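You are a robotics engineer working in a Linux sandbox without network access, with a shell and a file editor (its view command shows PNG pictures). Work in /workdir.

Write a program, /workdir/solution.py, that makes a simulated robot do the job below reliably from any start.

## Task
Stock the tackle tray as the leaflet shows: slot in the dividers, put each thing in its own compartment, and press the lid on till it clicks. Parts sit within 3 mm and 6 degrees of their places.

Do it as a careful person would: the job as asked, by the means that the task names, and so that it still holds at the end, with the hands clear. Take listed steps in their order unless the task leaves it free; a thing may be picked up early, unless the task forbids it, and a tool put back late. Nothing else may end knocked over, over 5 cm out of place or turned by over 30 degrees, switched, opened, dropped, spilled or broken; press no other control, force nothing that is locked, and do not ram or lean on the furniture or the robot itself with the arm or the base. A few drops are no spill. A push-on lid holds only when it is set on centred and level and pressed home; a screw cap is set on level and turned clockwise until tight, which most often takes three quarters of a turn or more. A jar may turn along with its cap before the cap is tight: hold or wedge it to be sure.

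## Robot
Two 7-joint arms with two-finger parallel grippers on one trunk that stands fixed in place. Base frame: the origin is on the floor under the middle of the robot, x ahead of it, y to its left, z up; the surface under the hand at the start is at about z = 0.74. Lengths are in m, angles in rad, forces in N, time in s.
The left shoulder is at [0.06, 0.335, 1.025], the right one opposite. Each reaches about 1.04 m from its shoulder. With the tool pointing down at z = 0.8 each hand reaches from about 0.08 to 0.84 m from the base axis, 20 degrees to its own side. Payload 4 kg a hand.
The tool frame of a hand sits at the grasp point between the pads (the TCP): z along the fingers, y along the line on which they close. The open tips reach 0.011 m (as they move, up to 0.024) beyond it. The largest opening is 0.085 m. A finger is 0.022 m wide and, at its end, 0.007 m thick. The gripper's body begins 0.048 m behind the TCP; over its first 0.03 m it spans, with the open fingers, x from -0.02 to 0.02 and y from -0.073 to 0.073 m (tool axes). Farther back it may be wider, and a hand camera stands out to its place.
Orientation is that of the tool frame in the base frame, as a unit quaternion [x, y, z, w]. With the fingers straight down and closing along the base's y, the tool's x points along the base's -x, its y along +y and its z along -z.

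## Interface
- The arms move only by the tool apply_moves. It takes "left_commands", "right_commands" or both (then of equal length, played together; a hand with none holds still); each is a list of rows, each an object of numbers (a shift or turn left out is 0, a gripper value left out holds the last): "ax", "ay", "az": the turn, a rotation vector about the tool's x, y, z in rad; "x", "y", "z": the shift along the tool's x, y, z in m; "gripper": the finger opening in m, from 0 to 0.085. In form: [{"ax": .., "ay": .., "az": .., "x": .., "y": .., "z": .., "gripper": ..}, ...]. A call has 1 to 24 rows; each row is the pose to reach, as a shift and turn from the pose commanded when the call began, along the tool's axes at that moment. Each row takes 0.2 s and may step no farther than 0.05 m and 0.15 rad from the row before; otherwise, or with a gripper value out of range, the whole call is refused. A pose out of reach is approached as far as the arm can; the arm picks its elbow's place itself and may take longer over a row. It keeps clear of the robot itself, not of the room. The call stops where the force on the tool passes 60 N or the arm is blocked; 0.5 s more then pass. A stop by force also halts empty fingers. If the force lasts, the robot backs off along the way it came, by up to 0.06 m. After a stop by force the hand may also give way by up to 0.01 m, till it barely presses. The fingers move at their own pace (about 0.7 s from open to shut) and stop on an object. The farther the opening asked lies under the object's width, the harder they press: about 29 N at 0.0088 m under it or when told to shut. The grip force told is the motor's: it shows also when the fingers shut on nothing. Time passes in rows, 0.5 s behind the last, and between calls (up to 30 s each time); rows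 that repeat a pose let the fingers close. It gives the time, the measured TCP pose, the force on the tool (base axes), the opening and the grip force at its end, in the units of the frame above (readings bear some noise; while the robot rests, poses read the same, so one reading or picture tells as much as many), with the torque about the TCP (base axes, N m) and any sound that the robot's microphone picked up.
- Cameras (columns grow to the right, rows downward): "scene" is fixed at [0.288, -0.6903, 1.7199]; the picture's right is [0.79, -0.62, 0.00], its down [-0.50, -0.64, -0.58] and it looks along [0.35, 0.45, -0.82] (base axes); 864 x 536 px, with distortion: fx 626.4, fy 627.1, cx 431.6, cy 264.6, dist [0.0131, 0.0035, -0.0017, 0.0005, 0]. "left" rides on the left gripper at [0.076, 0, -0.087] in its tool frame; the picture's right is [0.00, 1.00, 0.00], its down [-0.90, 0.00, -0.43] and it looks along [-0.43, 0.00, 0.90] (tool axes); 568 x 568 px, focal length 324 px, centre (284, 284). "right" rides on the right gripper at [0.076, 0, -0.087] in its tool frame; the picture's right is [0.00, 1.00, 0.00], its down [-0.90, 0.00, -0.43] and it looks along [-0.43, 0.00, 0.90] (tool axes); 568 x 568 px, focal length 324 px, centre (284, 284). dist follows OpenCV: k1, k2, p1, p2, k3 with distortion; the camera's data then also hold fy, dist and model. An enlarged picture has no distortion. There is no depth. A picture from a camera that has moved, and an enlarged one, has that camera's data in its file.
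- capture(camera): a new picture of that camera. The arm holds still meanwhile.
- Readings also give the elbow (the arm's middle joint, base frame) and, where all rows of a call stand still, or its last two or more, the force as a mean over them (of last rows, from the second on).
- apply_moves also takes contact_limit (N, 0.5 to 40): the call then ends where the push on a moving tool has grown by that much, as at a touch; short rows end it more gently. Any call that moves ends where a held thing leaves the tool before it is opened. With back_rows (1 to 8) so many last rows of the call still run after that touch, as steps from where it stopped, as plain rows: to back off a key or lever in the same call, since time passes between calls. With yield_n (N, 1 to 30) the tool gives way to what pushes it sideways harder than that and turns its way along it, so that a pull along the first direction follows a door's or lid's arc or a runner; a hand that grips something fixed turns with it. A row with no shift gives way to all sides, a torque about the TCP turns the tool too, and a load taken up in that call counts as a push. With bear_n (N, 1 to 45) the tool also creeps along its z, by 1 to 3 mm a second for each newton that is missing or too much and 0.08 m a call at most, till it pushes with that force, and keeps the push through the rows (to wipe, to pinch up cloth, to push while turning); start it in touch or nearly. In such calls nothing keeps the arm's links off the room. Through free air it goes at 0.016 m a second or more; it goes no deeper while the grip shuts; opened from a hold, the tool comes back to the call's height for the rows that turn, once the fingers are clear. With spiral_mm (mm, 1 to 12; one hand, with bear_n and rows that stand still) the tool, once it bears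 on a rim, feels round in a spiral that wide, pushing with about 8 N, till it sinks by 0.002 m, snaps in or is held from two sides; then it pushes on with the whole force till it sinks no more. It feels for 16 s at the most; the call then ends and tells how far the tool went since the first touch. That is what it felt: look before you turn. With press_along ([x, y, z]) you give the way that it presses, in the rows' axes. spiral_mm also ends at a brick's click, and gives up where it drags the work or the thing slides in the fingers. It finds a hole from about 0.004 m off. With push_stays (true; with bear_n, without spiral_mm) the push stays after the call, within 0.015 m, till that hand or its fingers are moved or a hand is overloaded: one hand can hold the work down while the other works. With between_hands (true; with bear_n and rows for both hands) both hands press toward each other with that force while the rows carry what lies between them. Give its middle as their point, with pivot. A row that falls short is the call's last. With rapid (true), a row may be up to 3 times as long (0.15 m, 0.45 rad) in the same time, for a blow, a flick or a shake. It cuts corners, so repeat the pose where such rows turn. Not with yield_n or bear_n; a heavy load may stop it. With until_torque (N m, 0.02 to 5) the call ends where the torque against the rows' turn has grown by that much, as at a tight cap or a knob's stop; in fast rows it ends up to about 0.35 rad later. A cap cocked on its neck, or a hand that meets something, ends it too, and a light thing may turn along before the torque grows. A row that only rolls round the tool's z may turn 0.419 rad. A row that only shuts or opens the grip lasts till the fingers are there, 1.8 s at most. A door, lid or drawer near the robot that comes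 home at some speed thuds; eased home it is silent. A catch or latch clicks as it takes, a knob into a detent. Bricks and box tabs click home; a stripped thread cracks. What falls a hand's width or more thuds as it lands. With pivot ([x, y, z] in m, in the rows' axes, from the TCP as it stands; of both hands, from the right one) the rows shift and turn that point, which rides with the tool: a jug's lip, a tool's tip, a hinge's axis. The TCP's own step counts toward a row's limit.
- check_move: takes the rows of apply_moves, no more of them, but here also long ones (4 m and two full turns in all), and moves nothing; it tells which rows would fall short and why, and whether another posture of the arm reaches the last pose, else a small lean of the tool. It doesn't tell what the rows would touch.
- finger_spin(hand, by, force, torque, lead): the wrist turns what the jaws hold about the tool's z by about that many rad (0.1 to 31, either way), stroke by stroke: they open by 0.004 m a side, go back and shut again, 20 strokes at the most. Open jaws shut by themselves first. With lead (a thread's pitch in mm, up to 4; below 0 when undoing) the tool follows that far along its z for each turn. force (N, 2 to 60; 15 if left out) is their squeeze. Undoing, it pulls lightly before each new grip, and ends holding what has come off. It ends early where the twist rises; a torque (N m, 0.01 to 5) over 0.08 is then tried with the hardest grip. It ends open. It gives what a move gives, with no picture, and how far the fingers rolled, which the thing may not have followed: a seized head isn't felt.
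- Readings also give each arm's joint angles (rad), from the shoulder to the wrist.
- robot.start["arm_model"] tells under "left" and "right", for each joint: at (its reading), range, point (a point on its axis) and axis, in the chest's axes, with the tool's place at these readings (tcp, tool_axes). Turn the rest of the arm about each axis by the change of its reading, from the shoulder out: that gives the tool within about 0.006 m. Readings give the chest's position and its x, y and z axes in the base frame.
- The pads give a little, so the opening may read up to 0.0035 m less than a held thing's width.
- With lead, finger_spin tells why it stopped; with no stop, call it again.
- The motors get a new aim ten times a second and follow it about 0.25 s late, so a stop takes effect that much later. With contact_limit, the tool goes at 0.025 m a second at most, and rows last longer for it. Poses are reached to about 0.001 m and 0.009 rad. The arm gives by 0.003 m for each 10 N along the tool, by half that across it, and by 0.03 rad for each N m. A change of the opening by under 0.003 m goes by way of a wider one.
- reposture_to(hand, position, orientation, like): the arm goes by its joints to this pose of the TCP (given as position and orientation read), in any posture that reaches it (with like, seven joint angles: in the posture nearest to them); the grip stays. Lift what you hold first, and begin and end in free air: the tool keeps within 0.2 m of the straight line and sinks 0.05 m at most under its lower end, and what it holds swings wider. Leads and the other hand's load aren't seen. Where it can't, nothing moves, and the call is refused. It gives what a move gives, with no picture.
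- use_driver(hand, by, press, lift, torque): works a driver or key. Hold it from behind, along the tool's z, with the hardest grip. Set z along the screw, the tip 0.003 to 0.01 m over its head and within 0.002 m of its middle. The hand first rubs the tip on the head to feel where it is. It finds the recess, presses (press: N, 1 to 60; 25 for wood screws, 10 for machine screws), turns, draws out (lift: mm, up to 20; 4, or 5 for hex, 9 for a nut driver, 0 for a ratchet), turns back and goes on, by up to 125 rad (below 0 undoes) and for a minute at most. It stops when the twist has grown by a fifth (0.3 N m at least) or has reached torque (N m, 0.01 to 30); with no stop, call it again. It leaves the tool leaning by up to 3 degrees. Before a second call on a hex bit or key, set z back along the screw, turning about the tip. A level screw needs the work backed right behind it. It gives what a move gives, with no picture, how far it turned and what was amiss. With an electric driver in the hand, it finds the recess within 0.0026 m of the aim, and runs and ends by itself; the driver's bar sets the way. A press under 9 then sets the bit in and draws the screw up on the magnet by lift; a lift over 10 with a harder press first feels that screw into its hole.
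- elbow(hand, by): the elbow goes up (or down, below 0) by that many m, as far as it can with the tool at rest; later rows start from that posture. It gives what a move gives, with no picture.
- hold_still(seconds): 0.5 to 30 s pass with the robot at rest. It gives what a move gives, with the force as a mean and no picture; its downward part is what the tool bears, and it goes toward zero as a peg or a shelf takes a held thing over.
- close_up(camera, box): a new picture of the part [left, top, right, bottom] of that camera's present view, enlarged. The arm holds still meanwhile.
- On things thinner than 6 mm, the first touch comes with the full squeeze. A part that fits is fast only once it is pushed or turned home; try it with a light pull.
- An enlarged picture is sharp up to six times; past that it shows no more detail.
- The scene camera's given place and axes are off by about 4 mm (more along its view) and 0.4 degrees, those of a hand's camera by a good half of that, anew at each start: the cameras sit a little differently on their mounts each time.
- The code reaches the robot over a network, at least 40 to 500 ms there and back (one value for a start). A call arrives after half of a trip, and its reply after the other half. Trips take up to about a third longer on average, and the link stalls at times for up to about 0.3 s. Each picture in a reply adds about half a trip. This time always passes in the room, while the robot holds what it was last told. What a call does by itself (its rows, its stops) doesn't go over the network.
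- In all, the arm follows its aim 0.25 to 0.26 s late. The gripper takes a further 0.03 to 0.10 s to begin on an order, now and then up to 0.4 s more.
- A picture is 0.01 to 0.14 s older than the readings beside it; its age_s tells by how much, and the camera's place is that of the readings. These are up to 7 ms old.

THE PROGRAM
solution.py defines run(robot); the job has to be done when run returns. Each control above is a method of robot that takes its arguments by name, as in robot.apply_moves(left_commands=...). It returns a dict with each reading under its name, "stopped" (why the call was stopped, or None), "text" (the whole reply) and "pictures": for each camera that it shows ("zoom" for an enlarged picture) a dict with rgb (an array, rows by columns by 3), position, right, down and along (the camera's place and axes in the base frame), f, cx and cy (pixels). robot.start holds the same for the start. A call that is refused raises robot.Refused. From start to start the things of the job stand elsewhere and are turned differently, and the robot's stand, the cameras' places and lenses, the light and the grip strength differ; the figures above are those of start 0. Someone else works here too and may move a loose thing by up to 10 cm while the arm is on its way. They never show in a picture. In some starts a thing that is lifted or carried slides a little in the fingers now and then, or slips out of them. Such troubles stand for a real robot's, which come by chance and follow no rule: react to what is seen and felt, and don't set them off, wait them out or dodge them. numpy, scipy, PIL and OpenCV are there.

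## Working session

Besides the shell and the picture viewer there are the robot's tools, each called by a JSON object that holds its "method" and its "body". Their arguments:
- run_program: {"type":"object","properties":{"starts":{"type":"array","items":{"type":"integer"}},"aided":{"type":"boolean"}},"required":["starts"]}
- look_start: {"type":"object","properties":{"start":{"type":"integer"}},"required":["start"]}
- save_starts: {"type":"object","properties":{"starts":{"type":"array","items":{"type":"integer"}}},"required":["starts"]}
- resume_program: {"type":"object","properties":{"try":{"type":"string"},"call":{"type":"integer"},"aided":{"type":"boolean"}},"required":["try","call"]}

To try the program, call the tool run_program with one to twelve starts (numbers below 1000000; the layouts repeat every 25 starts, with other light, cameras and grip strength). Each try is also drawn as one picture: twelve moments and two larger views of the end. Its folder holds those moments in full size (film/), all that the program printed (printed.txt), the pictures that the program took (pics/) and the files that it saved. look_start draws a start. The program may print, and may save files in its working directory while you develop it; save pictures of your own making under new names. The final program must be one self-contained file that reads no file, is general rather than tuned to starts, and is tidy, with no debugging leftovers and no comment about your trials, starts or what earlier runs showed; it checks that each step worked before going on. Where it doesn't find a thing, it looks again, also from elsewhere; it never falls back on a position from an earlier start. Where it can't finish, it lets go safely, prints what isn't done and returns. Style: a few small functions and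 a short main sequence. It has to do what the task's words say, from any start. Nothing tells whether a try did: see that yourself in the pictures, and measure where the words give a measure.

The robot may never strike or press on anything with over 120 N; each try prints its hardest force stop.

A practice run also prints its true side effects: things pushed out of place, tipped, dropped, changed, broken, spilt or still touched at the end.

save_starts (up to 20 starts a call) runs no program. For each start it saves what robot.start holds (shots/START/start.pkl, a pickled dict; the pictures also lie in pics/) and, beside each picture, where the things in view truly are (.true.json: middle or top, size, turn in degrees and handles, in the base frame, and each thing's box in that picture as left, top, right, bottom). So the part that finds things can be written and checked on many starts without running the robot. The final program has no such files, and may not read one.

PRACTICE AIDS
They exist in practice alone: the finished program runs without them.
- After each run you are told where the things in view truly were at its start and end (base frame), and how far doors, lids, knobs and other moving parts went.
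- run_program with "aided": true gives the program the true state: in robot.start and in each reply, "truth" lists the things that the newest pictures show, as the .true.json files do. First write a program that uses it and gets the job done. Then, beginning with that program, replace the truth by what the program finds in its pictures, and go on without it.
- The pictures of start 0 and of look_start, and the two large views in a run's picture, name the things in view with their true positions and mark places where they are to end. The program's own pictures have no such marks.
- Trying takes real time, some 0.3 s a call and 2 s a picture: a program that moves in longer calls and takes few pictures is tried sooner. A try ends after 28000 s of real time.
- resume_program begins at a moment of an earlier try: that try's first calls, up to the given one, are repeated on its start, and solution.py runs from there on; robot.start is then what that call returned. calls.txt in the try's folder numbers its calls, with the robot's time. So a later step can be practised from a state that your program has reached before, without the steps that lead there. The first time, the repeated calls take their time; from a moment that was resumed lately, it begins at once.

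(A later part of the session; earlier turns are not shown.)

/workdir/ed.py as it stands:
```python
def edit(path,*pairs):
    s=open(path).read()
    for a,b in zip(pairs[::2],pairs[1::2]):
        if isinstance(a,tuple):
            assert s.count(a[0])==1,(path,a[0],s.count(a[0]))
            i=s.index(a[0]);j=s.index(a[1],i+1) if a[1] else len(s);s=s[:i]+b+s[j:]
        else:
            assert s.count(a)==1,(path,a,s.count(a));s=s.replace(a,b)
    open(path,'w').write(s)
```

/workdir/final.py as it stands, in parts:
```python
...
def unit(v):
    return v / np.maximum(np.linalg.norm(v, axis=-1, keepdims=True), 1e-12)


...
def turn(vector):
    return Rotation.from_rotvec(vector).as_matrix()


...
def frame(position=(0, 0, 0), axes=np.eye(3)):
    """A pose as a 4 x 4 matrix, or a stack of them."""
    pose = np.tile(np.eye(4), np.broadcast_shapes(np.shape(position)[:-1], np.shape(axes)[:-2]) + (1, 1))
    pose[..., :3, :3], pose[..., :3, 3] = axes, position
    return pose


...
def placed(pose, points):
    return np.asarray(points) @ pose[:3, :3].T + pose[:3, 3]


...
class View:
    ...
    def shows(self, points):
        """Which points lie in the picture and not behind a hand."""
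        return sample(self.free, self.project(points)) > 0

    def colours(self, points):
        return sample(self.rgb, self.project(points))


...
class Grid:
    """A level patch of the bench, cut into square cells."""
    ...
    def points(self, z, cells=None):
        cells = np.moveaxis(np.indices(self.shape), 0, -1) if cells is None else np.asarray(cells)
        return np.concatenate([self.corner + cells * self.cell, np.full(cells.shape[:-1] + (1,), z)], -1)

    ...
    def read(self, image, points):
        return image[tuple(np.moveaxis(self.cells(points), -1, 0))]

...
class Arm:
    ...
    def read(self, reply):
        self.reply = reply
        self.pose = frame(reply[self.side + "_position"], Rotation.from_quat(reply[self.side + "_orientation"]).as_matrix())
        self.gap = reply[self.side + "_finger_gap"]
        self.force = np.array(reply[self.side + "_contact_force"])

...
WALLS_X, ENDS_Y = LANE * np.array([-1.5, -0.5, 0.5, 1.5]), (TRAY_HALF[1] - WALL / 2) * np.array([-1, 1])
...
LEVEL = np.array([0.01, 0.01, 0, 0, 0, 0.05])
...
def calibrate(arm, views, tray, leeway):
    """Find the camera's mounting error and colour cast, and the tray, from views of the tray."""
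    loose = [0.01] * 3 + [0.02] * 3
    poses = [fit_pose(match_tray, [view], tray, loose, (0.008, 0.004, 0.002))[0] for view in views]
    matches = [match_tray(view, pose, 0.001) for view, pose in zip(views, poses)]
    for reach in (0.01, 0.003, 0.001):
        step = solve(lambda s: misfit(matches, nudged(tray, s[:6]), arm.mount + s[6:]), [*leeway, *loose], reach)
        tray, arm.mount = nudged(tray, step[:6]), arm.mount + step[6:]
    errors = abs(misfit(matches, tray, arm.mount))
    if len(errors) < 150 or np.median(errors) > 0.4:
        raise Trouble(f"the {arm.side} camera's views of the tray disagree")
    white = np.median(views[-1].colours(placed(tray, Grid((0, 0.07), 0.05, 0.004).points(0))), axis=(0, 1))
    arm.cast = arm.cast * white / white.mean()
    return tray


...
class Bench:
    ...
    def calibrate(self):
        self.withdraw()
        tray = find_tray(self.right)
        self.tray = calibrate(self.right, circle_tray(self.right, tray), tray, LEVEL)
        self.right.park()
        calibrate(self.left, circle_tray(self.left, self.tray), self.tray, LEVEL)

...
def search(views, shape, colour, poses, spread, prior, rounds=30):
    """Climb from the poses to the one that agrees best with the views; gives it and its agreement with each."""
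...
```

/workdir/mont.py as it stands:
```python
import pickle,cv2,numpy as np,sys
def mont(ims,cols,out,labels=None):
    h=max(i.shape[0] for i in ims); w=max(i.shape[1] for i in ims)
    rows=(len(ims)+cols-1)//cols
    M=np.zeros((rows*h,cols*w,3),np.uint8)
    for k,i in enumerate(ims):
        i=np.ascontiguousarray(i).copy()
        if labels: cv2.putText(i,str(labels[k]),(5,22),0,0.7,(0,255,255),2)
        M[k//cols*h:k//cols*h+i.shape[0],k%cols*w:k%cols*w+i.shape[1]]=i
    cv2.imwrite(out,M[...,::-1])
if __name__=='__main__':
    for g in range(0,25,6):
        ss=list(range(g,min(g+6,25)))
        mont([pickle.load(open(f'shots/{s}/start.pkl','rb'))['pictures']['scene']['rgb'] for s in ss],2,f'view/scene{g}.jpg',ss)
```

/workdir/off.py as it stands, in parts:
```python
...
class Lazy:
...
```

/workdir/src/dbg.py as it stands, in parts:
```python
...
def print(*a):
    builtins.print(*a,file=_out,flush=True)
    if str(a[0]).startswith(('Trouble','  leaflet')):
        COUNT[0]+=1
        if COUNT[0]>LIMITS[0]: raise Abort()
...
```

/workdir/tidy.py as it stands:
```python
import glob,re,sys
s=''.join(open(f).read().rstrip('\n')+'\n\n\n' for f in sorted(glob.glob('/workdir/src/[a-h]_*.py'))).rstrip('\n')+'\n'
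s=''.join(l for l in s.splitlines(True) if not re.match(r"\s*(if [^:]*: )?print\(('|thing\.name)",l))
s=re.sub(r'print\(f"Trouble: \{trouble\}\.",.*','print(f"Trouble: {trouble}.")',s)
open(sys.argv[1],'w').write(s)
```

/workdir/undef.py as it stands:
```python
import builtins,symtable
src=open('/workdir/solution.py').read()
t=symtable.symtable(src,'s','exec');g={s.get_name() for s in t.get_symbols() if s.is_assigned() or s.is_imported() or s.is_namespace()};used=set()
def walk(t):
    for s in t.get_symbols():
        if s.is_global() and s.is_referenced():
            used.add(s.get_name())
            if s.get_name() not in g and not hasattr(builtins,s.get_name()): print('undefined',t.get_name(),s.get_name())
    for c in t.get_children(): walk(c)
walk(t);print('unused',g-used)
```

```bash
cd /workdir && python - <<'E'
from ed import edit
edit('src/b_tray.py',
'''    if len(errors) < 150 or np.median(errors) > 0.4:
''','''    walls = sum(np.isclose(match[1][:, :1], WALLS_X).sum(0) for match in matches)
    if len(errors) < 150 or np.median(errors) > 0.4 or walls.min() < 4:
''',
'''    white = np.median(views[-1].colours(placed(tray, Grid((0, 0.07), 0.05, 0.004).points(0))), axis=(0, 1))
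''','''    inside = placed(tray, Grid((0, 0.07), 0.05, 0.004).points(0))
    white = np.median(np.concatenate([unit(view.colours(inside))[view.shows(inside)] for view in views]), axis=0)
''')
E
cat > t40.py <<'E'
from off import *
import re,off
from multiprocessing import Pool
off.print=lambda *a:None
def job(run):
    try:
        txt=open(run+'/out.txt').read();m=re.search(r'calibrated \S+ \S+ \[([^\]]*)\] \[([^\]]*)\]',txt);V=Lazy(run)
        tray=frame(np.array(m[1].split(),float)/1e3,turn(np.radians(np.array(m[2].split(),float))))
    except Exception as e: return None
    out=[]
    for ks in ((1,2,3,4),(5,6,7,8)):
        class A: mount=np.zeros(6);cast=np.ones(3,np.float32);side=V[ks[0]].side
        old=next(d[1]['cast'] for d in V.LOG[9:] if d[1]['side']==A.side)
        try: calibrate(A,[V[k] for k in ks],tray,LEVEL);out.append(A.cast-old);assert A.cast.dtype==np.float32
        except Trouble as t: print(run,t);return None
    return out
R=np.array([r for r in Pool(2).map(job,sorted(glob.glob('runs/04[67]*_start*')+glob.glob('runs/03[56]*_start*'))) if r]).reshape(-1,3)
print(len(R),R.mean(0),R.min(0),R.max(0))
E
python t40.py; python tidy.py final.py && cp final.py solution.py && python undef.py && mkdir -p bak/048 && cp src/* final.py bak/048/
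```

```text
unused {'run', 'ENDS_Y', 'HANDLE_TOP'}
multiprocessing.pool.RemoteTraceback: 
"""
Traceback (most recent call last):
  File "/workdir/t40.py", line 14, in job
    try: calibrate(A,[V[k] for k in ks],tray,LEVEL);out.append(A.cast-old);assert A.cast.dtype==np.float32
         ~~~~~~~~~^^^^^^^^^^^^^^^^^^^^^^^^^^^^^^^^^
  File "<string>", line 604, in calibrate
NameError: name 'clock' is not defined. Did you mean: 'stock'?
"""

The above exception was the direct cause of the following exception:

Traceback (most recent call last):
  File "/workdir/t40.py", line 17, in <module>
    R=np.array([r for r in Pool(2).map(job,sorted(glob.glob('runs/04[67]*_start*')+glob.glob('runs/03[56]*_start*'))) if r]).reshape(-1,3)
                           ~~~~~~~~~~~^^^^^^^^^^^^^^^^^^^^^^^^^^^^^^^^^^^^^^^^^^^^^^^^^^^^^^^^^^^^^^^^^^^^^^^^^^^^^^^
NameError: name 'clock' is not defined
```

```bash
cd /workdir && echo "def clock(): return ''" >> off.py && python t40.py
```

```text
runs/047_start265 the right camera's views of the tray disagree
90 [-0.  0.  0.] [-0.04 -0.02 -0.04] [0.05 0.02 0.03]
```

{"method": "run_program", "body": {"starts": [279,280,281,282,283,284,285,286,287,288,289,290]}}

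```text
start 279: the program ran to its end; ended at 1797 s after 912 calls; force stops 0; side effects: none; picture: runs/048_start279/film.png
truly, at the start (base frame, m): divider middle [0.57, -0.104, 0.767], turned 0.0 degrees; divider middle [0.57, -0.14, 0.767], turned 0.0 degrees; divider middle [0.57, -0.176, 0.767], turned 0.0 degrees; divider middle [0.57, -0.212, 0.767], turned 0.0 degrees; divider middle [0.57, -0.248, 0.767], turned 0.0 degrees; divider middle [0.57, -0.284, 0.767], turned 0.0 degrees; divider middle [0.57, -0.32, 0.767], turned 0.0 degrees; divider middle [0.57, -0.356, 0.767], turned 0.0 degrees; blue minnow lure middle [0.893, 0.122, 0.747], turned 92.0 degrees; pink minnow lure middle [0.774, -0.003, 0.758], turned 93.0 degrees; red crankbait middle [0.772, 0.136, 0.759], turned 64.0 degrees; yellow crankbait middle [0.673, 0.069, 0.759], turned 103.0 degrees; green crankbait middle [0.676, 0.15, 0.759], turned 58.0 degrees; round bobber middle [0.849, 0.002, 0.766], turned 95.0 degrees; round bobber middle [0.517, 0.054, 0.766], turned -112.0 degrees; bell sinker middle [0.741, 0.196, 0.752], turned 8.0 degrees
truly, at the end (base frame, m): divider middle [0.669, -0.137, 0.771], turned 0.0 degrees; divider middle [0.67, -0.182, 0.771], turned 0.0 degrees; divider middle [0.73, -0.181, 0.771], turned 0.0 degrees; divider middle [0.67, -0.226, 0.771], turned 0.0 degrees; divider middle [0.792, -0.226, 0.771], turned 0.0 degrees; divider middle [0.671, -0.271, 0.771], turned 0.0 degrees; divider middle [0.731, -0.271, 0.771], turned 0.0 degrees; divider middle [0.671, -0.316, 0.771], turned 0.0 degrees; blue minnow lure middle [0.793, -0.158, 0.762], turned -90.0 degrees; pink minnow lure middle [0.791, -0.292, 0.762], turned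 -90.0 degrees; red crankbait middle [0.73, -0.136, 0.763], turned -89.0 degrees; yellow crankbait middle [0.73, -0.224, 0.763], turned -89.0 degrees; green crankbait middle [0.732, -0.315, 0.763], turned -89.0 degrees; round bobber middle [0.67, -0.114, 0.77], turned 38.0 degrees; round bobber middle [0.67, -0.158, 0.77], turned 173.0 degrees; bell sinker middle [0.669, -0.249, 0.766], turned -50.0 degrees
Trouble: the swivel pot has moved.
The tray is stocked and its lid has clicked on.

start 280: the program ran to its end; ended at 1262 s after 660 calls; force stops 0; side effects: none; picture: runs/048_start280/film.png
truly, at the start (base frame, m): divider middle [0.52, 0.046, 0.767], turned 0.0 degrees; divider middle [0.52, 0.01, 0.767], turned 0.0 degrees; divider middle [0.52, -0.026, 0.767], turned 0.0 degrees; divider middle [0.52, -0.062, 0.767], turned 0.0 degrees; divider middle [0.52, -0.098, 0.767], turned 0.0 degrees; divider middle [0.52, -0.134, 0.767], turned 0.0 degrees; divider middle [0.52, -0.17, 0.767], turned 0.0 degrees; divider middle [0.52, -0.206, 0.767], turned 0.0 degrees; blue minnow lure middle [0.763, 0.166, 0.758], turned 85.0 degrees; pink minnow lure middle [0.662, 0.181, 0.758], turned -9.0 degrees; red crankbait middle [0.723, 0.304, 0.759], turned -62.0 degrees; yellow crankbait middle [0.866, 0.186, 0.749], turned 83.0 degrees; green crankbait middle [0.631, 0.352, 0.749], turned -151.0 degrees; round bobber middle [0.713, 0.094, 0.766], turned -23.0 degrees; round bobber middle [0.462, 0.095, 0.766], turned -79.0 degrees; bell sinker middle [0.462, 0.001, 0.762], turned -178.0 degrees
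truly, at the end (base frame, m): divider middle [0.622, 0.01, 0.771], turned 0.0 degrees; divider middle [0.622, -0.035, 0.771], turned 0.0 degrees; divider middle [0.683, -0.035, 0.771], turned 0.0 degrees; divider middle [0.622, -0.08, 0.771], turned 0.0 degrees; divider middle [0.744, -0.08, 0.771], turned 0.0 degrees; divider middle [0.622, -0.125, 0.771], turned 0.0 degrees; divider middle [0.683, -0.125, 0.771], turned 0.0 degrees; divider middle [0.622, -0.17, 0.771], turned 0.0 degrees; blue minnow lure middle [0.743, -0.012, 0.762], turned -91.0 degrees; pink minnow lure middle [0.743, -0.147, 0.762], turned -91.0 degrees; red crankbait middle [0.683, 0.01, 0.763], turned -90.0 degrees; yellow crankbait middle [0.684, -0.079, 0.763], turned -90.0 degrees; green crankbait middle [0.683, -0.169, 0.763], turned -90.0 degrees; round bobber middle [0.622, 0.034, 0.77], turned 7.0 degrees; round bobber middle [0.622, -0.014, 0.77], turned 57.0 degrees; bell sinker middle [0.622, -0.103, 0.766], turned 77.0 degrees
The tray is stocked and its lid has clicked on.

start 281: the program ran to its end; ended at 2659 s after 1158 calls; force stops 0; side effects: bell sinker on the floor; picture: runs/048_start281/film.png
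truly, at the start (base frame, m): divider middle [0.47, -0.154, 0.767], turned 0.0 degrees; divider middle [0.47, -0.19, 0.767], turned 0.0 degrees; divider middle [0.47, -0.226, 0.767], turned 0.0 degrees; divider middle [0.47, -0.262, 0.767], turned 0.0 degrees; divider middle [0.47, -0.298, 0.767], turned 0.0 degrees; divider middle [0.47, -0.334, 0.767], turned 0.0 degrees; divider middle [0.47, -0.37, 0.767], turned 0.0 degrees; divider middle [0.47, -0.406, 0.767], turned 0.0 degrees; blue minnow lure middle [0.506, -0.008, 0.758], turned 17.0 degrees; pink minnow lure middle [0.747, -0.031, 0.758], turned -13.0 degrees; red crankbait middle [0.668, -0.111, 0.759], turned 0.0 degrees; yellow crankbait middle [0.681, 0.118, 0.759], turned 101.0 degrees; green crankbait middle [0.621, 0.103, 0.759], turned -119.0 degrees; round bobber middle [0.397, 0.152, 0.756], turned -65.0 degrees; round bobber middle [0.473, 0.159, 0.756], turned 1.0 degrees; bell sinker middle [0.467, 0.043, 0.762], turned 163.0 degrees
truly, at the end (base frame, m): divider middle [0.638, -0.262, 0.771], turned 0.0 degrees; divider middle [0.577, -0.307, 0.771], turned 0.0 degrees; divider middle [0.699, -0.306, 0.771], turned 0.0 degrees; divider middle [0.578, -0.352, 0.771], turned 0.0 degrees; divider middle [0.638, -0.352, 0.771], turned 0.0 degrees; divider middle [0.579, -0.396, 0.771], turned 0.0 degrees; blue minnow lure middle [0.7, -0.238, 0.762], turned -90.0 degrees; pink minnow lure middle [0.7, -0.372, 0.762], turned -90.0 degrees; red crankbait middle [0.638, -0.215, 0.763], turned -88.0 degrees; yellow crankbait middle [0.639, -0.305, 0.763], turned -88.0 degrees; green crankbait middle [0.64, -0.395, 0.763], turned -89.0 degrees; bell sinker middle [0.578, -0.329, 0.766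], turned 114.0 degrees; split shot pot middle [0.578, -0.374, 0.765], turned 44.0 degrees; swivel pot middle [0.578, -0.42, 0.765], turned 168.0 degrees; tray lid middle [0.643, -0.616, 0.763], turned -82.0 degrees; tackle tray middle [0.638, -0.307, 0.77], turned -90.0 degrees
Trouble: what was held slipped out.
Trouble: the tray is not where it was.
Trouble: what was held slipped out.
Not done: the first sinker and the lid.

start 282: the program ran to its end; ended at 2260 s after 1125 calls; force stops 0; side effects: none; picture: runs/048_start282/film.png
truly, at the start (base frame, m): divider middle [0.47, 0.046, 0.767], turned 0.0 degrees; divider middle [0.47, 0.01, 0.767], turned 0.0 degrees; divider middle [0.47, -0.026, 0.767], turned 0.0 degrees; divider middle [0.47, -0.062, 0.767], turned 0.0 degrees; divider middle [0.47, -0.098, 0.767], turned 0.0 degrees; divider middle [0.47, -0.134, 0.767], turned 0.0 degrees; divider middle [0.47, -0.17, 0.767], turned 0.0 degrees; divider middle [0.47, -0.206, 0.767], turned 0.0 degrees; blue minnow lure middle [0.481, 0.366, 0.748], turned 122.0 degrees; pink minnow lure middle [0.695, 0.167, 0.758], turned -136.0 degrees; red crankbait middle [0.664, 0.316, 0.759], turned 57.0 degrees; yellow crankbait middle [0.425, 0.169, 0.759], turned -70.0 degrees; green crankbait middle [0.58, 0.102, 0.759], turned 2.0 degrees; round bobber middle [0.562, 0.222, 0.766], turned -47.0 degrees; round bobber middle [0.506, 0.085, 0.766], turned -24.0 degrees; bell sinker middle [0.458, 0.081, 0.762], turned -56.0 degrees
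truly, at the end (base frame, m): divider middle [0.569, 0.013, 0.771], turned -1.0 degrees; divider middle [0.569, -0.032, 0.771], turned -1.0 degrees; divider middle [0.629, -0.033, 0.771], turned -1.0 degrees; divider middle [0.567, -0.076, 0.771], turned -1.0 degrees; divider middle [0.689, -0.079, 0.771], turned -1.0 degrees; divider middle [0.567, -0.121, 0.771], turned -1.0 degrees; divider middle [0.627, -0.123, 0.771], turned -1.0 degrees; divider middle [0.566, -0.167, 0.771], turned -1.0 degrees; blue minnow lure middle [0.691, -0.011, 0.762], turned -92.0 degrees; pink minnow lure middle [0.688, -0.145, 0.762], turned -91.0 degrees; red crankbait middle [0.63, 0.013, 0.763], turned -90.0 degrees; yellow crankbait middle [0.629, -0.077, 0.763], turned -91.0 degrees; green crankbait middle [0.626, -0.166, 0.763], turned -91.0 degrees; round bobber middle [0.571, 0.036, 0.77], turned -125.0 degrees; round bobber middle [0.57, -0.01, 0.77], turned 139.0 degrees; bell sinker middle [0.568, -0.054, 0.766], turned 108.0 degrees
Trouble: what was held slipped out.
Trouble: what was held slipped out.
Trouble: what was held slipped out.
The tray is stocked and its lid has clicked on.

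start 283: the program ran to its end; ended at 1342 s after 706 calls; force stops 0; side effects: none; picture: runs/048_start283/film.png
truly, at the start (base frame, m): divider middle [0.52, -0.004, 0.767], turned 0.0 degrees; divider middle [0.52, -0.04, 0.767], turned 0.0 degrees; divider middle [0.52, -0.076, 0.767], turned 0.0 degrees; divider middle [0.52, -0.112, 0.767], turned 0.0 degrees; divider middle [0.52, -0.148, 0.767], turned 0.0 degrees; divider middle [0.52, -0.184, 0.767], turned 0.0 degrees; divider middle [0.52, -0.22, 0.767], turned 0.0 degrees; divider middle [0.52, -0.256, 0.767], turned 0.0 degrees; blue minnow lure middle [0.744, 0.098, 0.758], turned 17.0 degrees; pink minnow lure middle [0.548, 0.312, 0.748], turned 27.0 degrees; red crankbait middle [0.549, 0.09, 0.759], turned 13.0 degrees; yellow crankbait middle [0.572, 0.211, 0.759], turned -28.0 degrees; green crankbait middle [0.638, 0.274, 0.758], turned -90.0 degrees; round bobber middle [0.647, 0.131, 0.766], turned 124.0 degrees; round bobber middle [0.536, 0.146, 0.766], turned 149.0 degrees; bell sinker middle [0.707, 0.253, 0.762], turned -102.0 degrees
truly, at the end (base frame, m): divider middle [0.619, -0.038, 0.771], turned 0.0 degrees; divider middle [0.619, -0.083, 0.771], turned 0.0 degrees; divider middle [0.68, -0.083, 0.771], turned 0.0 degrees; divider middle [0.619, -0.127, 0.771], turned 0.0 degrees; divider middle [0.74, -0.128, 0.771], turned 0.0 degrees; divider middle [0.619, -0.173, 0.771], turned 0.0 degrees; divider middle [0.679, -0.172, 0.771], turned 0.0 degrees; divider middle [0.619, -0.217, 0.771], turned 0.0 degrees; blue minnow lure middle [0.739, -0.059, 0.762], turned -90.0 degrees; pink minnow lure middle [0.74, -0.194, 0.762], turned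 -91.0 degrees; red crankbait middle [0.679, -0.037, 0.763], turned -90.0 degrees; yellow crankbait middle [0.68, -0.126, 0.763], turned -90.0 degrees; green crankbait middle [0.68, -0.216, 0.763], turned -89.0 degrees; round bobber middle [0.618, -0.061, 0.77], turned -158.0 degrees; round bobber middle [0.619, -0.015, 0.77], turned -76.0 degrees; bell sinker middle [0.62, -0.15, 0.766], turned 78.0 degrees
Trouble: what was held slipped out.
The tray is stocked and its lid has clicked on.

start 284: the program ran to its end; ended at 1597 s after 846 calls; force stops 0; side effects: none; picture: runs/048_start284/film.png
truly, at the start (base frame, m): divider middle [0.52, -0.154, 0.767], turned 0.0 degrees; divider middle [0.52, -0.19, 0.767], turned 0.0 degrees; divider middle [0.52, -0.226, 0.767], turned 0.0 degrees; divider middle [0.52, -0.262, 0.767], turned 0.0 degrees; divider middle [0.52, -0.298, 0.767], turned 0.0 degrees; divider middle [0.52, -0.334, 0.767], turned 0.0 degrees; divider middle [0.52, -0.37, 0.767], turned 0.0 degrees; divider middle [0.52, -0.406, 0.767], turned 0.0 degrees; blue minnow lure middle [0.721, 0.076, 0.758], turned 65.0 degrees; pink minnow lure middle [0.833, 0.04, 0.748], turned 77.0 degrees; red crankbait middle [0.585, 0.056, 0.759], turned -5.0 degrees; yellow crankbait middle [0.611, -0.068, 0.759], turned 108.0 degrees; green crankbait middle [0.722, -0.066, 0.759], turned -81.0 degrees; round bobber middle [0.669, 0.162, 0.756], turned 129.0 degrees; round bobber middle [0.528, -0.113, 0.766], turned 159.0 degrees; bell sinker middle [0.567, 0.132, 0.752], turned 45.0 degrees
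truly, at the end (base frame, m): divider middle [0.625, -0.191, 0.771], turned 0.0 degrees; divider middle [0.625, -0.236, 0.771], turned -1.0 degrees; divider middle [0.686, -0.236, 0.771], turned 0.0 degrees; divider middle [0.625, -0.28, 0.771], turned -1.0 degrees; divider middle [0.746, -0.281, 0.771], turned 0.0 degrees; divider middle [0.625, -0.325, 0.771], turned 0.0 degrees; divider middle [0.686, -0.326, 0.771], turned 0.0 degrees; divider middle [0.625, -0.37, 0.771], turned 0.0 degrees; blue minnow lure middle [0.747, -0.212, 0.762], turned -90.0 degrees; pink minnow lure middle [0.745, -0.347, 0.762], turned -91.0 degrees; red crankbait middle [0.687, -0.19, 0.763], turned -90.0 degrees; yellow crankbait middle [0.685, -0.28, 0.763], turned -91.0 degrees; green crankbait middle [0.686, -0.37, 0.763], turned -89.0 degrees; round bobber middle [0.628, -0.167, 0.77], turned 158.0 degrees; round bobber middle [0.627, -0.212, 0.77], turned 9.0 degrees; bell sinker middle [0.625, -0.303, 0.766], turned 45.0 degrees
Trouble: what was held slipped out.
Trouble: what was held slipped out.
Trouble: what was held slipped out.
The tray is stocked and its lid has clicked on.

start 285: the program ran to its end; ended at 1525 s after 810 calls; force stops 0; side effects: none; picture: runs/048_start285/film.png
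truly, at the start (base frame, m): divider middle [0.47, -0.004, 0.767], turned 0.0 degrees; divider middle [0.47, -0.04, 0.767], turned 0.0 degrees; divider middle [0.47, -0.076, 0.767], turned 0.0 degrees; divider middle [0.47, -0.112, 0.767], turned 0.0 degrees; divider middle [0.47, -0.148, 0.767], turned 0.0 degrees; divider middle [0.47, -0.184, 0.767], turned 0.0 degrees; divider middle [0.47, -0.22, 0.767], turned 0.0 degrees; divider middle [0.47, -0.256, 0.767], turned 0.0 degrees; blue minnow lure middle [0.725, 0.097, 0.758], turned 56.0 degrees; pink minnow lure middle [0.52, 0.3, 0.753], turned 91.0 degrees; red crankbait middle [0.734, 0.258, 0.759], turned 116.0 degrees; yellow crankbait middle [0.427, 0.033, 0.759], turned 180.0 degrees; green crankbait middle [0.418, 0.288, 0.749], turned -165.0 degrees; round bobber middle [0.572, 0.131, 0.766], turned 30.0 degrees; round bobber middle [0.611, 0.302, 0.753], turned 155.0 degrees; bell sinker middle [0.622, 0.101, 0.762], turned -119.0 degrees
truly, at the end (base frame, m): divider middle [0.578, -0.044, 0.771], turned 0.0 degrees; divider middle [0.577, -0.089, 0.771], turned -1.0 degrees; divider middle [0.638, -0.09, 0.771], turned -1.0 degrees; divider middle [0.577, -0.134, 0.771], turned 0.0 degrees; divider middle [0.698, -0.135, 0.771], turned 0.0 degrees; divider middle [0.577, -0.179, 0.771], turned 0.0 degrees; divider middle [0.637, -0.18, 0.771], turned 0.0 degrees; divider middle [0.577, -0.224, 0.771], turned 0.0 degrees; blue minnow lure middle [0.7, -0.066, 0.762], turned -91.0 degrees; pink minnow lure middle [0.698, -0.2, 0.762], turned -91.0 degrees; red crankbait middle [0.639, -0.045, 0.763], turned -89.0 degrees; yellow crankbait middle [0.638, -0.134, 0.763], turned -91.0 degrees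; green crankbait middle [0.638, -0.223, 0.763], turned -90.0 degrees; round bobber middle [0.577, -0.068, 0.77], turned 119.0 degrees; round bobber middle [0.578, -0.022, 0.77], turned 123.0 degrees; bell sinker middle [0.577, -0.157, 0.766], turned 57.0 degrees
Trouble: the second sinker has moved.
Trouble: what was held slipped out.
Trouble: what was held slipped out.
Trouble: what was held slipped out.
The tray is stocked and its lid has clicked on.

start 286: the program ran to its end; ended at 2069 s after 896 calls; force stops 0; side effects: none; picture: runs/048_start286/film.png
truly, at the start (base frame, m): divider middle [0.52, -0.004, 0.767], turned 0.0 degrees; divider middle [0.52, -0.04, 0.767], turned 0.0 degrees; divider middle [0.52, -0.076, 0.767], turned 0.0 degrees; divider middle [0.52, -0.112, 0.767], turned 0.0 degrees; divider middle [0.52, -0.148, 0.767], turned 0.0 degrees; divider middle [0.52, -0.184, 0.767], turned 0.0 degrees; divider middle [0.52, -0.22, 0.767], turned 0.0 degrees; divider middle [0.52, -0.256, 0.767], turned 0.0 degrees; blue minnow lure middle [0.831, 0.114, 0.753], turned 154.0 degrees; pink minnow lure middle [0.639, 0.294, 0.748], turned -157.0 degrees; red crankbait middle [0.502, 0.307, 0.749], turned 46.0 degrees; yellow crankbait middle [0.711, 0.169, 0.759], turned 96.0 degrees; green crankbait middle [0.519, 0.087, 0.759], turned -170.0 degrees; round bobber middle [0.447, 0.316, 0.753], turned -69.0 degrees; round bobber middle [0.438, -0.014, 0.754], turned 94.0 degrees; bell sinker middle [0.772, 0.056, 0.762], turned 81.0 degrees
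truly, at the end (base frame, m): divider middle [0.621, -0.043, 0.771], turned 1.0 degrees; divider middle [0.622, -0.087, 0.771], turned 1.0 degrees; divider middle [0.682, -0.087, 0.771], turned 1.0 degrees; divider middle [0.622, -0.132, 0.771], turned 0.0 degrees; divider middle [0.744, -0.131, 0.771], turned 1.0 degrees; divider middle [0.623, -0.177, 0.771], turned 1.0 degrees; divider middle [0.684, -0.176, 0.771], turned 1.0 degrees; divider middle [0.623, -0.222, 0.771], turned 1.0 degrees; blue minnow lure middle [0.744, -0.061, 0.762], turned -90.0 degrees; pink minnow lure middle [0.746, -0.198, 0.762], turned -90.0 degrees; red crankbait middle [0.683, -0.041, 0.763], turned -89.0 degrees; yellow crankbait middle [0.683, -0.13, 0.763], turned -89.0 degrees; green crankbait middle [0.684, -0.221, 0.763], turned -89.0 degrees; round bobber middle [0.621, -0.019, 0.77], turned 20.0 degrees; round bobber middle [0.622, -0.065, 0.77], turned -168.0 degrees; bell sinker middle [0.623, -0.155, 0.766], turned 52.0 degrees
Trouble: what was held slipped out.
Trouble: what was held slipped out.
Trouble: the first sinker has moved.
The tray is stocked and its lid has clicked on.

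start 287: the program ran to its end; ended at 1591 s after 817 calls; force stops 0; side effects: none; picture: runs/048_start287/film.png
truly, at the start (base frame, m): divider middle [0.47, -0.004, 0.767], turned 0.0 degrees; divider middle [0.47, -0.04, 0.767], turned 0.0 degrees; divider middle [0.47, -0.076, 0.767], turned 0.0 degrees; divider middle [0.47, -0.112, 0.767], turned 0.0 degrees; divider middle [0.47, -0.148, 0.767], turned 0.0 degrees; divider middle [0.47, -0.184, 0.767], turned 0.0 degrees; divider middle [0.47, -0.22, 0.767], turned 0.0 degrees; divider middle [0.47, -0.256, 0.767], turned 0.0 degrees; blue minnow lure middle [0.72, 0.148, 0.758], turned -90.0 degrees; pink minnow lure middle [0.782, 0.228, 0.748], turned -67.0 degrees; red crankbait middle [0.81, 0.135, 0.749], turned -175.0 degrees; yellow crankbait middle [0.659, 0.108, 0.759], turned 111.0 degrees; green crankbait middle [0.427, 0.283, 0.749], turned -7.0 degrees; round bobber middle [0.584, 0.135, 0.766], turned -29.0 degrees; round bobber middle [0.63, 0.263, 0.766], turned 155.0 degrees; bell sinker middle [0.497, 0.317, 0.752], turned 101.0 degrees
truly, at the end (base frame, m): divider middle [0.568, -0.047, 0.771], turned 1.0 degrees; divider middle [0.569, -0.092, 0.771], turned 1.0 degrees; divider middle [0.629, -0.091, 0.771], turned 1.0 degrees; divider middle [0.57, -0.136, 0.771], turned 1.0 degrees; divider middle [0.691, -0.134, 0.771], turned 1.0 degrees; divider middle [0.57, -0.181, 0.771], turned 1.0 degrees; divider middle [0.631, -0.18, 0.771], turned 1.0 degrees; divider middle [0.571, -0.226, 0.771], turned 1.0 degrees; blue minnow lure middle [0.687, -0.064, 0.762], turned -89.0 degrees; pink minnow lure middle [0.693, -0.2, 0.762], turned -89.0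 degrees; red crankbait middle [0.628, -0.045, 0.763], turned -89.0 degrees; yellow crankbait middle [0.631, -0.135, 0.763], turned -89.0 degrees; green crankbait middle [0.632, -0.224, 0.763], turned -88.0 degrees; round bobber middle [0.569, -0.069, 0.77], turned 92.0 degrees; round bobber middle [0.567, -0.023, 0.77], turned -144.0 degrees; bell sinker middle [0.569, -0.114, 0.766], turned 19.0 degrees
Trouble: what was held slipped out.
Trouble: what was held slipped out.
Trouble: what was held slipped out.
Trouble: what was held slipped out.
The tray is stocked and its lid has clicked on.

start 288: the program ran to its end; ended at 1705 s after 878 calls; force stops 0; side effects: none; picture: runs/048_start288/film.png
truly, at the start (base frame, m): divider middle [0.47, -0.004, 0.767], turned 0.0 degrees; divider middle [0.47, -0.04, 0.767], turned 0.0 degrees; divider middle [0.47, -0.076, 0.767], turned 0.0 degrees; divider middle [0.47, -0.112, 0.767], turned 0.0 degrees; divider middle [0.47, -0.148, 0.767], turned 0.0 degrees; divider middle [0.47, -0.184, 0.767], turned 0.0 degrees; divider middle [0.47, -0.22, 0.767], turned 0.0 degrees; divider middle [0.47, -0.256, 0.767], turned 0.0 degrees; blue minnow lure middle [0.733, 0.129, 0.758], turned 89.0 degrees; pink minnow lure middle [0.729, 0.265, 0.758], turned -4.0 degrees; red crankbait middle [0.527, 0.158, 0.759], turned -135.0 degrees; yellow crankbait middle [0.8, 0.163, 0.749], turned 109.0 degrees; green crankbait middle [0.664, 0.132, 0.759], turned 147.0 degrees; round bobber middle [0.481, 0.293, 0.756], turned 72.0 degrees; round bobber middle [0.395, 0.183, 0.756], turned -54.0 degrees; bell sinker middle [0.597, 0.036, 0.762], turned -112.0 degrees
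truly, at the end (base frame, m): divider middle [0.577, -0.041, 0.771], turned 0.0 degrees; divider middle [0.577, -0.085, 0.771], turned 0.0 degrees; divider middle [0.637, -0.085, 0.771], turned 0.0 degrees; divider middle [0.577, -0.13, 0.771], turned 0.0 degrees; divider middle [0.698, -0.13, 0.771], turned 0.0 degrees; divider middle [0.576, -0.175, 0.771], turned 0.0 degrees; divider middle [0.637, -0.175, 0.771], turned 1.0 degrees; divider middle [0.577, -0.22, 0.771], turned 0.0 degrees; blue minnow lure middle [0.698, -0.061, 0.762], turned -90.0 degrees; pink minnow lure middle [0.698, -0.197, 0.762], turned -91.0 degrees; red crankbait middle [0.638, -0.04, 0.763], turned -89.0 degrees; yellow crankbait middle [0.637, -0.129, 0.763], turned -89.0 degrees; green crankbait middle [0.638, -0.218, 0.763], turned -90.0 degrees; round bobber middle [0.577, -0.063, 0.77], turned 127.0 degrees; round bobber middle [0.576, -0.017, 0.77], turned 36.0 degrees; bell sinker middle [0.576, -0.153, 0.766], turned 69.0 degrees
Trouble: what was held slipped out.
Trouble: the swivel pot has moved.
Trouble: what was held slipped out.
The tray is stocked and its lid has clicked on.

start 289: the program ran to its end; ended at 1470 s after 663 calls; force stops 0; side effects: none; picture: runs/048_start289/film.png
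truly, at the start (base frame, m): divider middle [0.52, -0.104, 0.767], turned 0.0 degrees; divider middle [0.52, -0.14, 0.767], turned 0.0 degrees; divider middle [0.52, -0.176, 0.767], turned 0.0 degrees; divider middle [0.52, -0.212, 0.767], turned 0.0 degrees; divider middle [0.52, -0.248, 0.767], turned 0.0 degrees; divider middle [0.52, -0.284, 0.767], turned 0.0 degrees; divider middle [0.52, -0.32, 0.767], turned 0.0 degrees; divider middle [0.52, -0.356, 0.767], turned 0.0 degrees; blue minnow lure middle [0.598, 0.207, 0.751], turned 71.0 degrees; pink minnow lure middle [0.796, 0.129, 0.758], turned -178.0 degrees; red crankbait middle [0.495, 0.216, 0.749], turned 77.0 degrees; yellow crankbait middle [0.645, -0.039, 0.759], turned 101.0 degrees; green crankbait middle [0.446, -0.039, 0.749], turned 71.0 degrees; round bobber middle [0.679, 0.158, 0.766], turned -139.0 degrees; round bobber middle [0.668, 0.041, 0.766], turned 3.0 degrees; bell sinker middle [0.73, 0.063, 0.762], turned -147.0 degrees
truly, at the end (base frame, m): divider middle [0.628, -0.146, 0.771], turned 0.0 degrees; divider middle [0.628, -0.191, 0.771], turned 0.0 degrees; divider middle [0.689, -0.191, 0.771], turned 0.0 degrees; divider middle [0.629, -0.236, 0.771], turned 0.0 degrees; divider middle [0.75, -0.235, 0.771], turned 0.0 degrees; divider middle [0.629, -0.281, 0.771], turned 0.0 degrees; divider middle [0.689, -0.28, 0.771], turned 0.0 degrees; divider middle [0.629, -0.326, 0.771], turned 0.0 degrees; blue minnow lure middle [0.749, -0.166, 0.762], turned -90.0 degrees; pink minnow lure middle [0.75, -0.301, 0.762], turned -91.0 degrees; red crankbait middle [0.689, -0.145, 0.763], turned -90.0 degrees; yellow crankbait middle [0.688, -0.234, 0.763], turned -89.0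 degrees; green crankbait middle [0.687, -0.324, 0.763], turned -89.0 degrees; round bobber middle [0.628, -0.168, 0.77], turned -109.0 degrees; round bobber middle [0.627, -0.124, 0.77], turned -102.0 degrees; bell sinker middle [0.628, -0.213, 0.766], turned 94.0 degrees
The tray is stocked and its lid has clicked on.

start 290: the program ran to its end; ended at 1554 s after 675 calls; force stops 0; side effects: none; picture: runs/048_start290/film.png
truly, at the start (base frame, m): divider middle [0.47, -0.154, 0.767], turned 0.0 degrees; divider middle [0.47, -0.19, 0.767], turned 0.0 degrees; divider middle [0.47, -0.226, 0.767], turned 0.0 degrees; divider middle [0.47, -0.262, 0.767], turned 0.0 degrees; divider middle [0.47, -0.298, 0.767], turned 0.0 degrees; divider middle [0.47, -0.334, 0.767], turned 0.0 degrees; divider middle [0.47, -0.37, 0.767], turned 0.0 degrees; divider middle [0.47, -0.406, 0.767], turned 0.0 degrees; blue minnow lure middle [0.727, 0.105, 0.758], turned 92.0 degrees; pink minnow lure middle [0.662, 0.053, 0.758], turned -111.0 degrees; red crankbait middle [0.508, -0.055, 0.759], turned 54.0 degrees; yellow crankbait middle [0.55, 0.144, 0.749], turned 173.0 degrees; green crankbait middle [0.777, 0.072, 0.75], turned -77.0 degrees; round bobber middle [0.552, 0.046, 0.766], turned 158.0 degrees; round bobber middle [0.395, -0.223, 0.756], turned -37.0 degrees; bell sinker middle [0.725, -0.023, 0.762], turned 88.0 degrees
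truly, at the end (base frame, m): divider middle [0.577, -0.198, 0.771], turned 1.0 degrees; divider middle [0.577, -0.242, 0.771], turned 1.0 degrees; divider middle [0.638, -0.242, 0.771], turned 0.0 degrees; divider middle [0.578, -0.287, 0.771], turned 1.0 degrees; divider middle [0.699, -0.286, 0.771], turned 1.0 degrees; divider middle [0.579, -0.332, 0.771], turned 0.0 degrees; divider middle [0.639, -0.332, 0.771], turned 1.0 degrees; divider middle [0.579, -0.377, 0.771], turned 0.0 degrees; blue minnow lure middle [0.7, -0.217, 0.762], turned -90.0 degrees; pink minnow lure middle [0.701, -0.352, 0.762], turned -89.0 degrees; red crankbait middle [0.638, -0.196, 0.763], turned -89.0 degrees; yellow crankbait middle [0.638, -0.285, 0.763], turned -89.0 degrees; green crankbait middle [0.64, -0.375, 0.763], turned -89.0 degrees; round bobber middle [0.576, -0.175, 0.77], turned -6.0 degrees; round bobber middle [0.577, -0.219, 0.77], turned -112.0 degrees; bell sinker middle [0.578, -0.266, 0.766], turned -62.0 degrees
The tray is stocked and its lid has clicked on.
```

```bash
cd /workdir; ls runs/048_start284 runs/048_start284/film; ls runs/048_start284/pics | tail -8; ls runs/048_start284/pics | wc -l; tail -3 runs/048_start284/calls.txt | cut -c1-300
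```

```text
runs/048_start284:
calls.txt
film
film.png
pics
printed.txt
solution.py

runs/048_start284/film:
00_0s.png
01_54s.png
02_90s.png
03_146s.png
04_237s.png
05_351s.png
06_539s.png
07_713s.png
08_883s.png
09_1105s.png
10_1292s.png
11_1597s.png
895_zoom.json
895_zoom.png
905_right.json
905_right.png
906_zoom.json
906_zoom.png
907_zoom.json
907_zoom.png
448
844 1589.7 s close_up
845 1593.8 s apply_moves
846 1597.0 s apply_moves
```

View /workdir/runs/048_start284/film.png

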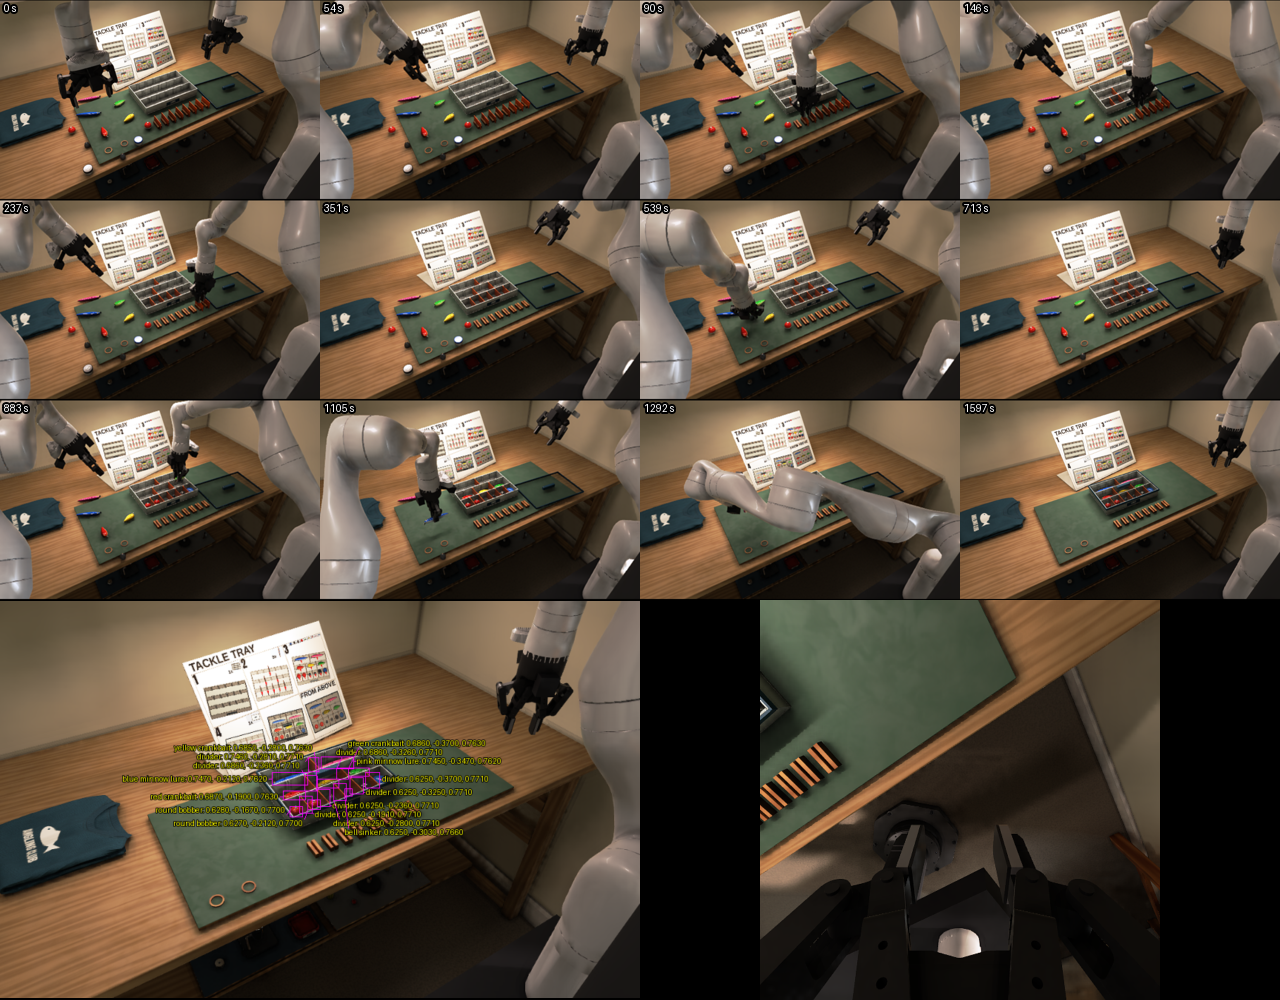

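```bash
cd /workdir && cat runs/048_start284/pics/906_zoom.json; cat > ends.py <<'E'
import sys,glob,cv2,numpy as np
ims=[]
for r in sorted(glob.glob(f'runs/{sys.argv[1]}_start*')):
    fs=sorted(glob.glob(r+'/pics/*_zoom.png'),key=lambda f:int(f.split('/')[-1].split('_')[0]))
    im=cv2.imread(fs[-2]);im=(255*(im/255.)**.7).astype(np.uint8);im=cv2.resize(im,(480,480),interpolation=cv2.INTER_AREA);cv2.putText(im,r[-3:],(5,25),0,.8,(0,255,255),2);ims.append(im)
while len(ims)%4: ims.append(0*im)
cv2.imwrite('view/a.jpg',np.vstack([np.hstack(ims[i:i+4]) for i in range(0,len(ims),4)]))
E
python ends.py 048
cat > tr.py <<'E'
import numpy as np,sys
np.set_printoptions(suppress=True,precision=1,linewidth=200)
L=60.83;SL=np.array([(-1,2),(-1,1),(0,1),(-1,0),(1,0),(-1,-1),(0,-1),(-1,-2)])*[L,45]
PL=np.array([(L,68),(L,-68),(0,90.5),(0,0),(0,-90.5),(-L,113),(-L,67.5),(-L,22.5),(-L,-22.5)])
E=[]
for l in open(sys.argv[1]):
    n,*v=l.split();P=np.array(v,float).reshape(-1,2);a=SL@[1,1j];b=P[:8]@[1,1j]
    r=np.vdot(a-a.mean(),b-b.mean());r/=abs(r);q=(P[8:]@[1,1j]-b.mean())/r+a.mean()
    d=q[:,None]-PL@[1,1j];d=d[np.arange(len(q)),abs(d).argmin(1)];E.append(d);print(n,' '.join(f'{x.real:5.1f},{x.imag:4.1f}' for x in d),'max',round(abs(d).max(),1))
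print('avg',' '.join(f'{x.real:5.1f},{x.imag:4.1f}' for x in np.mean(E,0)))
E
cat > tr48.txt <<'E'
279 669 -137 670 -182 730 -181 670 -226 792 -226 671 -271 731 -271 671 -316 793 -158 791 -292 730 -136 730 -224 732 -315 670 -114 670 -158 669 -249
280 622 10 622 -35 683 -35 622 -80 744 -80 622 -125 683 -125 622 -170 743 -12 743 -147 683 10 684 -79 683 -169 622 34 622 -14 622 -103
282 569 13 569 -32 629 -33 567 -76 689 -79 567 -121 627 -123 566 -167 691 -11 688 -145 630 13 629 -77 626 -166 571 36 570 -10 568 -54
283 619 -38 619 -83 680 -83 619 -127 740 -128 619 -173 679 -172 619 -217 739 -59 740 -194 679 -37 680 -126 680 -216 618 -61 619 -15 620 -150
284 625 -191 625 -236 686 -236 625 -280 746 -281 625 -325 686 -326 625 -370 747 -212 745 -347 687 -190 685 -280 686 -370 628 -167 627 -212 625 -303
285 578 -44 577 -89 638 -90 577 -134 698 -135 577 -179 637 -180 577 -224 700 -66 698 -200 639 -45 638 -134 638 -223 577 -68 578 -22 577 -157
286 621 -43 622 -87 682 -87 622 -132 744 -131 623 -177 684 -176 623 -222 744 -61 746 -198 683 -41 683 -130 684 -221 621 -19 622 -65 623 -155
287 568 -47 569 -92 629 -91 570 -136 691 -134 570 -181 631 -180 571 -226 687 -64 693 -200 628 -45 631 -135 632 -224 569 -69 567 -23 569 -114
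288 577 -41 577 -85 637 -85 577 -130 698 -130 576 -175 637 -175 577 -220 698 -61 698 -197 638 -40 637 -129 638 -218 577 -63 576 -17 576 -153
289 628 -146 628 -191 689 -191 629 -236 750 -235 629 -281 689 -280 629 -326 749 -166 750 -301 689 -145 688 -234 687 -324 628 -168 627 -124 628 -213
290 577 -198 577 -242 638 -242 578 -287 699 -286 579 -332 639 -332 579 -377 700 -217 701 -352 638 -196 638 -285 640 -375 576 -175 577 -219 578 -266
E
python tr.py tr48.txt
```

```text
{"position": [0.6862, -0.3548, 0.9487], "right": [-1.0, 0.0081, 0.0002], "down": [0.0073, 0.8982, 0.4395], "along": [0.0035, 0.4395, -0.8983], "f": 332.0, "cx": 280.9, "cy": 290.2, "age_s": 0.03}279   1.8,-0.5  -1.3, 1.5  -0.1,-0.5  -0.9, 2.0   0.3, 1.5   0.9,-0.5   0.5, 1.0  -1.3, 0.0 max 2.2
280  -0.7, 0.0  -0.7, 1.0   0.1,-0.5   1.1, 1.0   0.1, 1.5  -0.1, 1.0  -0.1,-1.5  -0.1,-0.5 max 1.5
282   0.6, 0.0   0.2, 2.0  -0.0, 0.4   0.7, 0.9  -0.6, 2.3   1.4,-0.3   1.2,-0.8   0.1, 0.2 max 2.4
283  -1.6, 0.8  -0.4, 1.8  -0.8, 0.2   0.3, 1.7   0.5, 2.2  -1.0,-0.9  -0.1,-0.4   1.2, 0.1 max 2.2
284   0.2, 0.8  -1.5, 1.8   1.0, 0.2  -0.8, 0.7   0.4, 1.2   2.8, 0.6   1.9, 1.1   0.1, 0.1 max 2.8
285   0.9, 1.1  -0.1, 3.0   0.6,-0.9   0.2, 0.6   0.9, 2.1  -0.4,-1.4   0.2,-0.8   0.2,-0.3 max 3.0
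286   1.0, 1.8   1.3, 0.8   1.0, 0.0  -0.0, 1.5  -0.1, 1.0   0.1, 0.2   0.6,-0.3   0.5,-0.3 max 2.0
287  -2.9, 2.3   0.7, 2.3  -0.7,-0.1   0.7, 0.3   0.2, 1.8   0.7,-0.1  -0.5, 0.4  -0.1,-0.1 max 3.7
288  -0.3, 1.2  -0.2, 1.2   0.6,-0.4  -0.4, 1.1   0.6, 2.6   0.4,-0.4  -0.6, 0.1  -0.6,-0.4 max 2.7
289  -0.7, 1.2  -0.6, 2.2   0.3, 0.0  -1.3, 1.6  -2.9, 2.1  -0.0, 0.5  -0.7,-1.0  -0.3, 0.5 max 3.5
290   1.3, 1.0   0.8, 2.0   0.4, 0.2  -0.6, 1.7   0.3, 2.1  -0.6,-0.6  -0.1, 0.8   0.4,-1.2 max 2.2
avg  -0.0, 0.9  -0.2, 1.8   0.2,-0.1  -0.1, 1.2  -0.0, 1.9   0.4,-0.2   0.2,-0.1   0.0,-0.2
```

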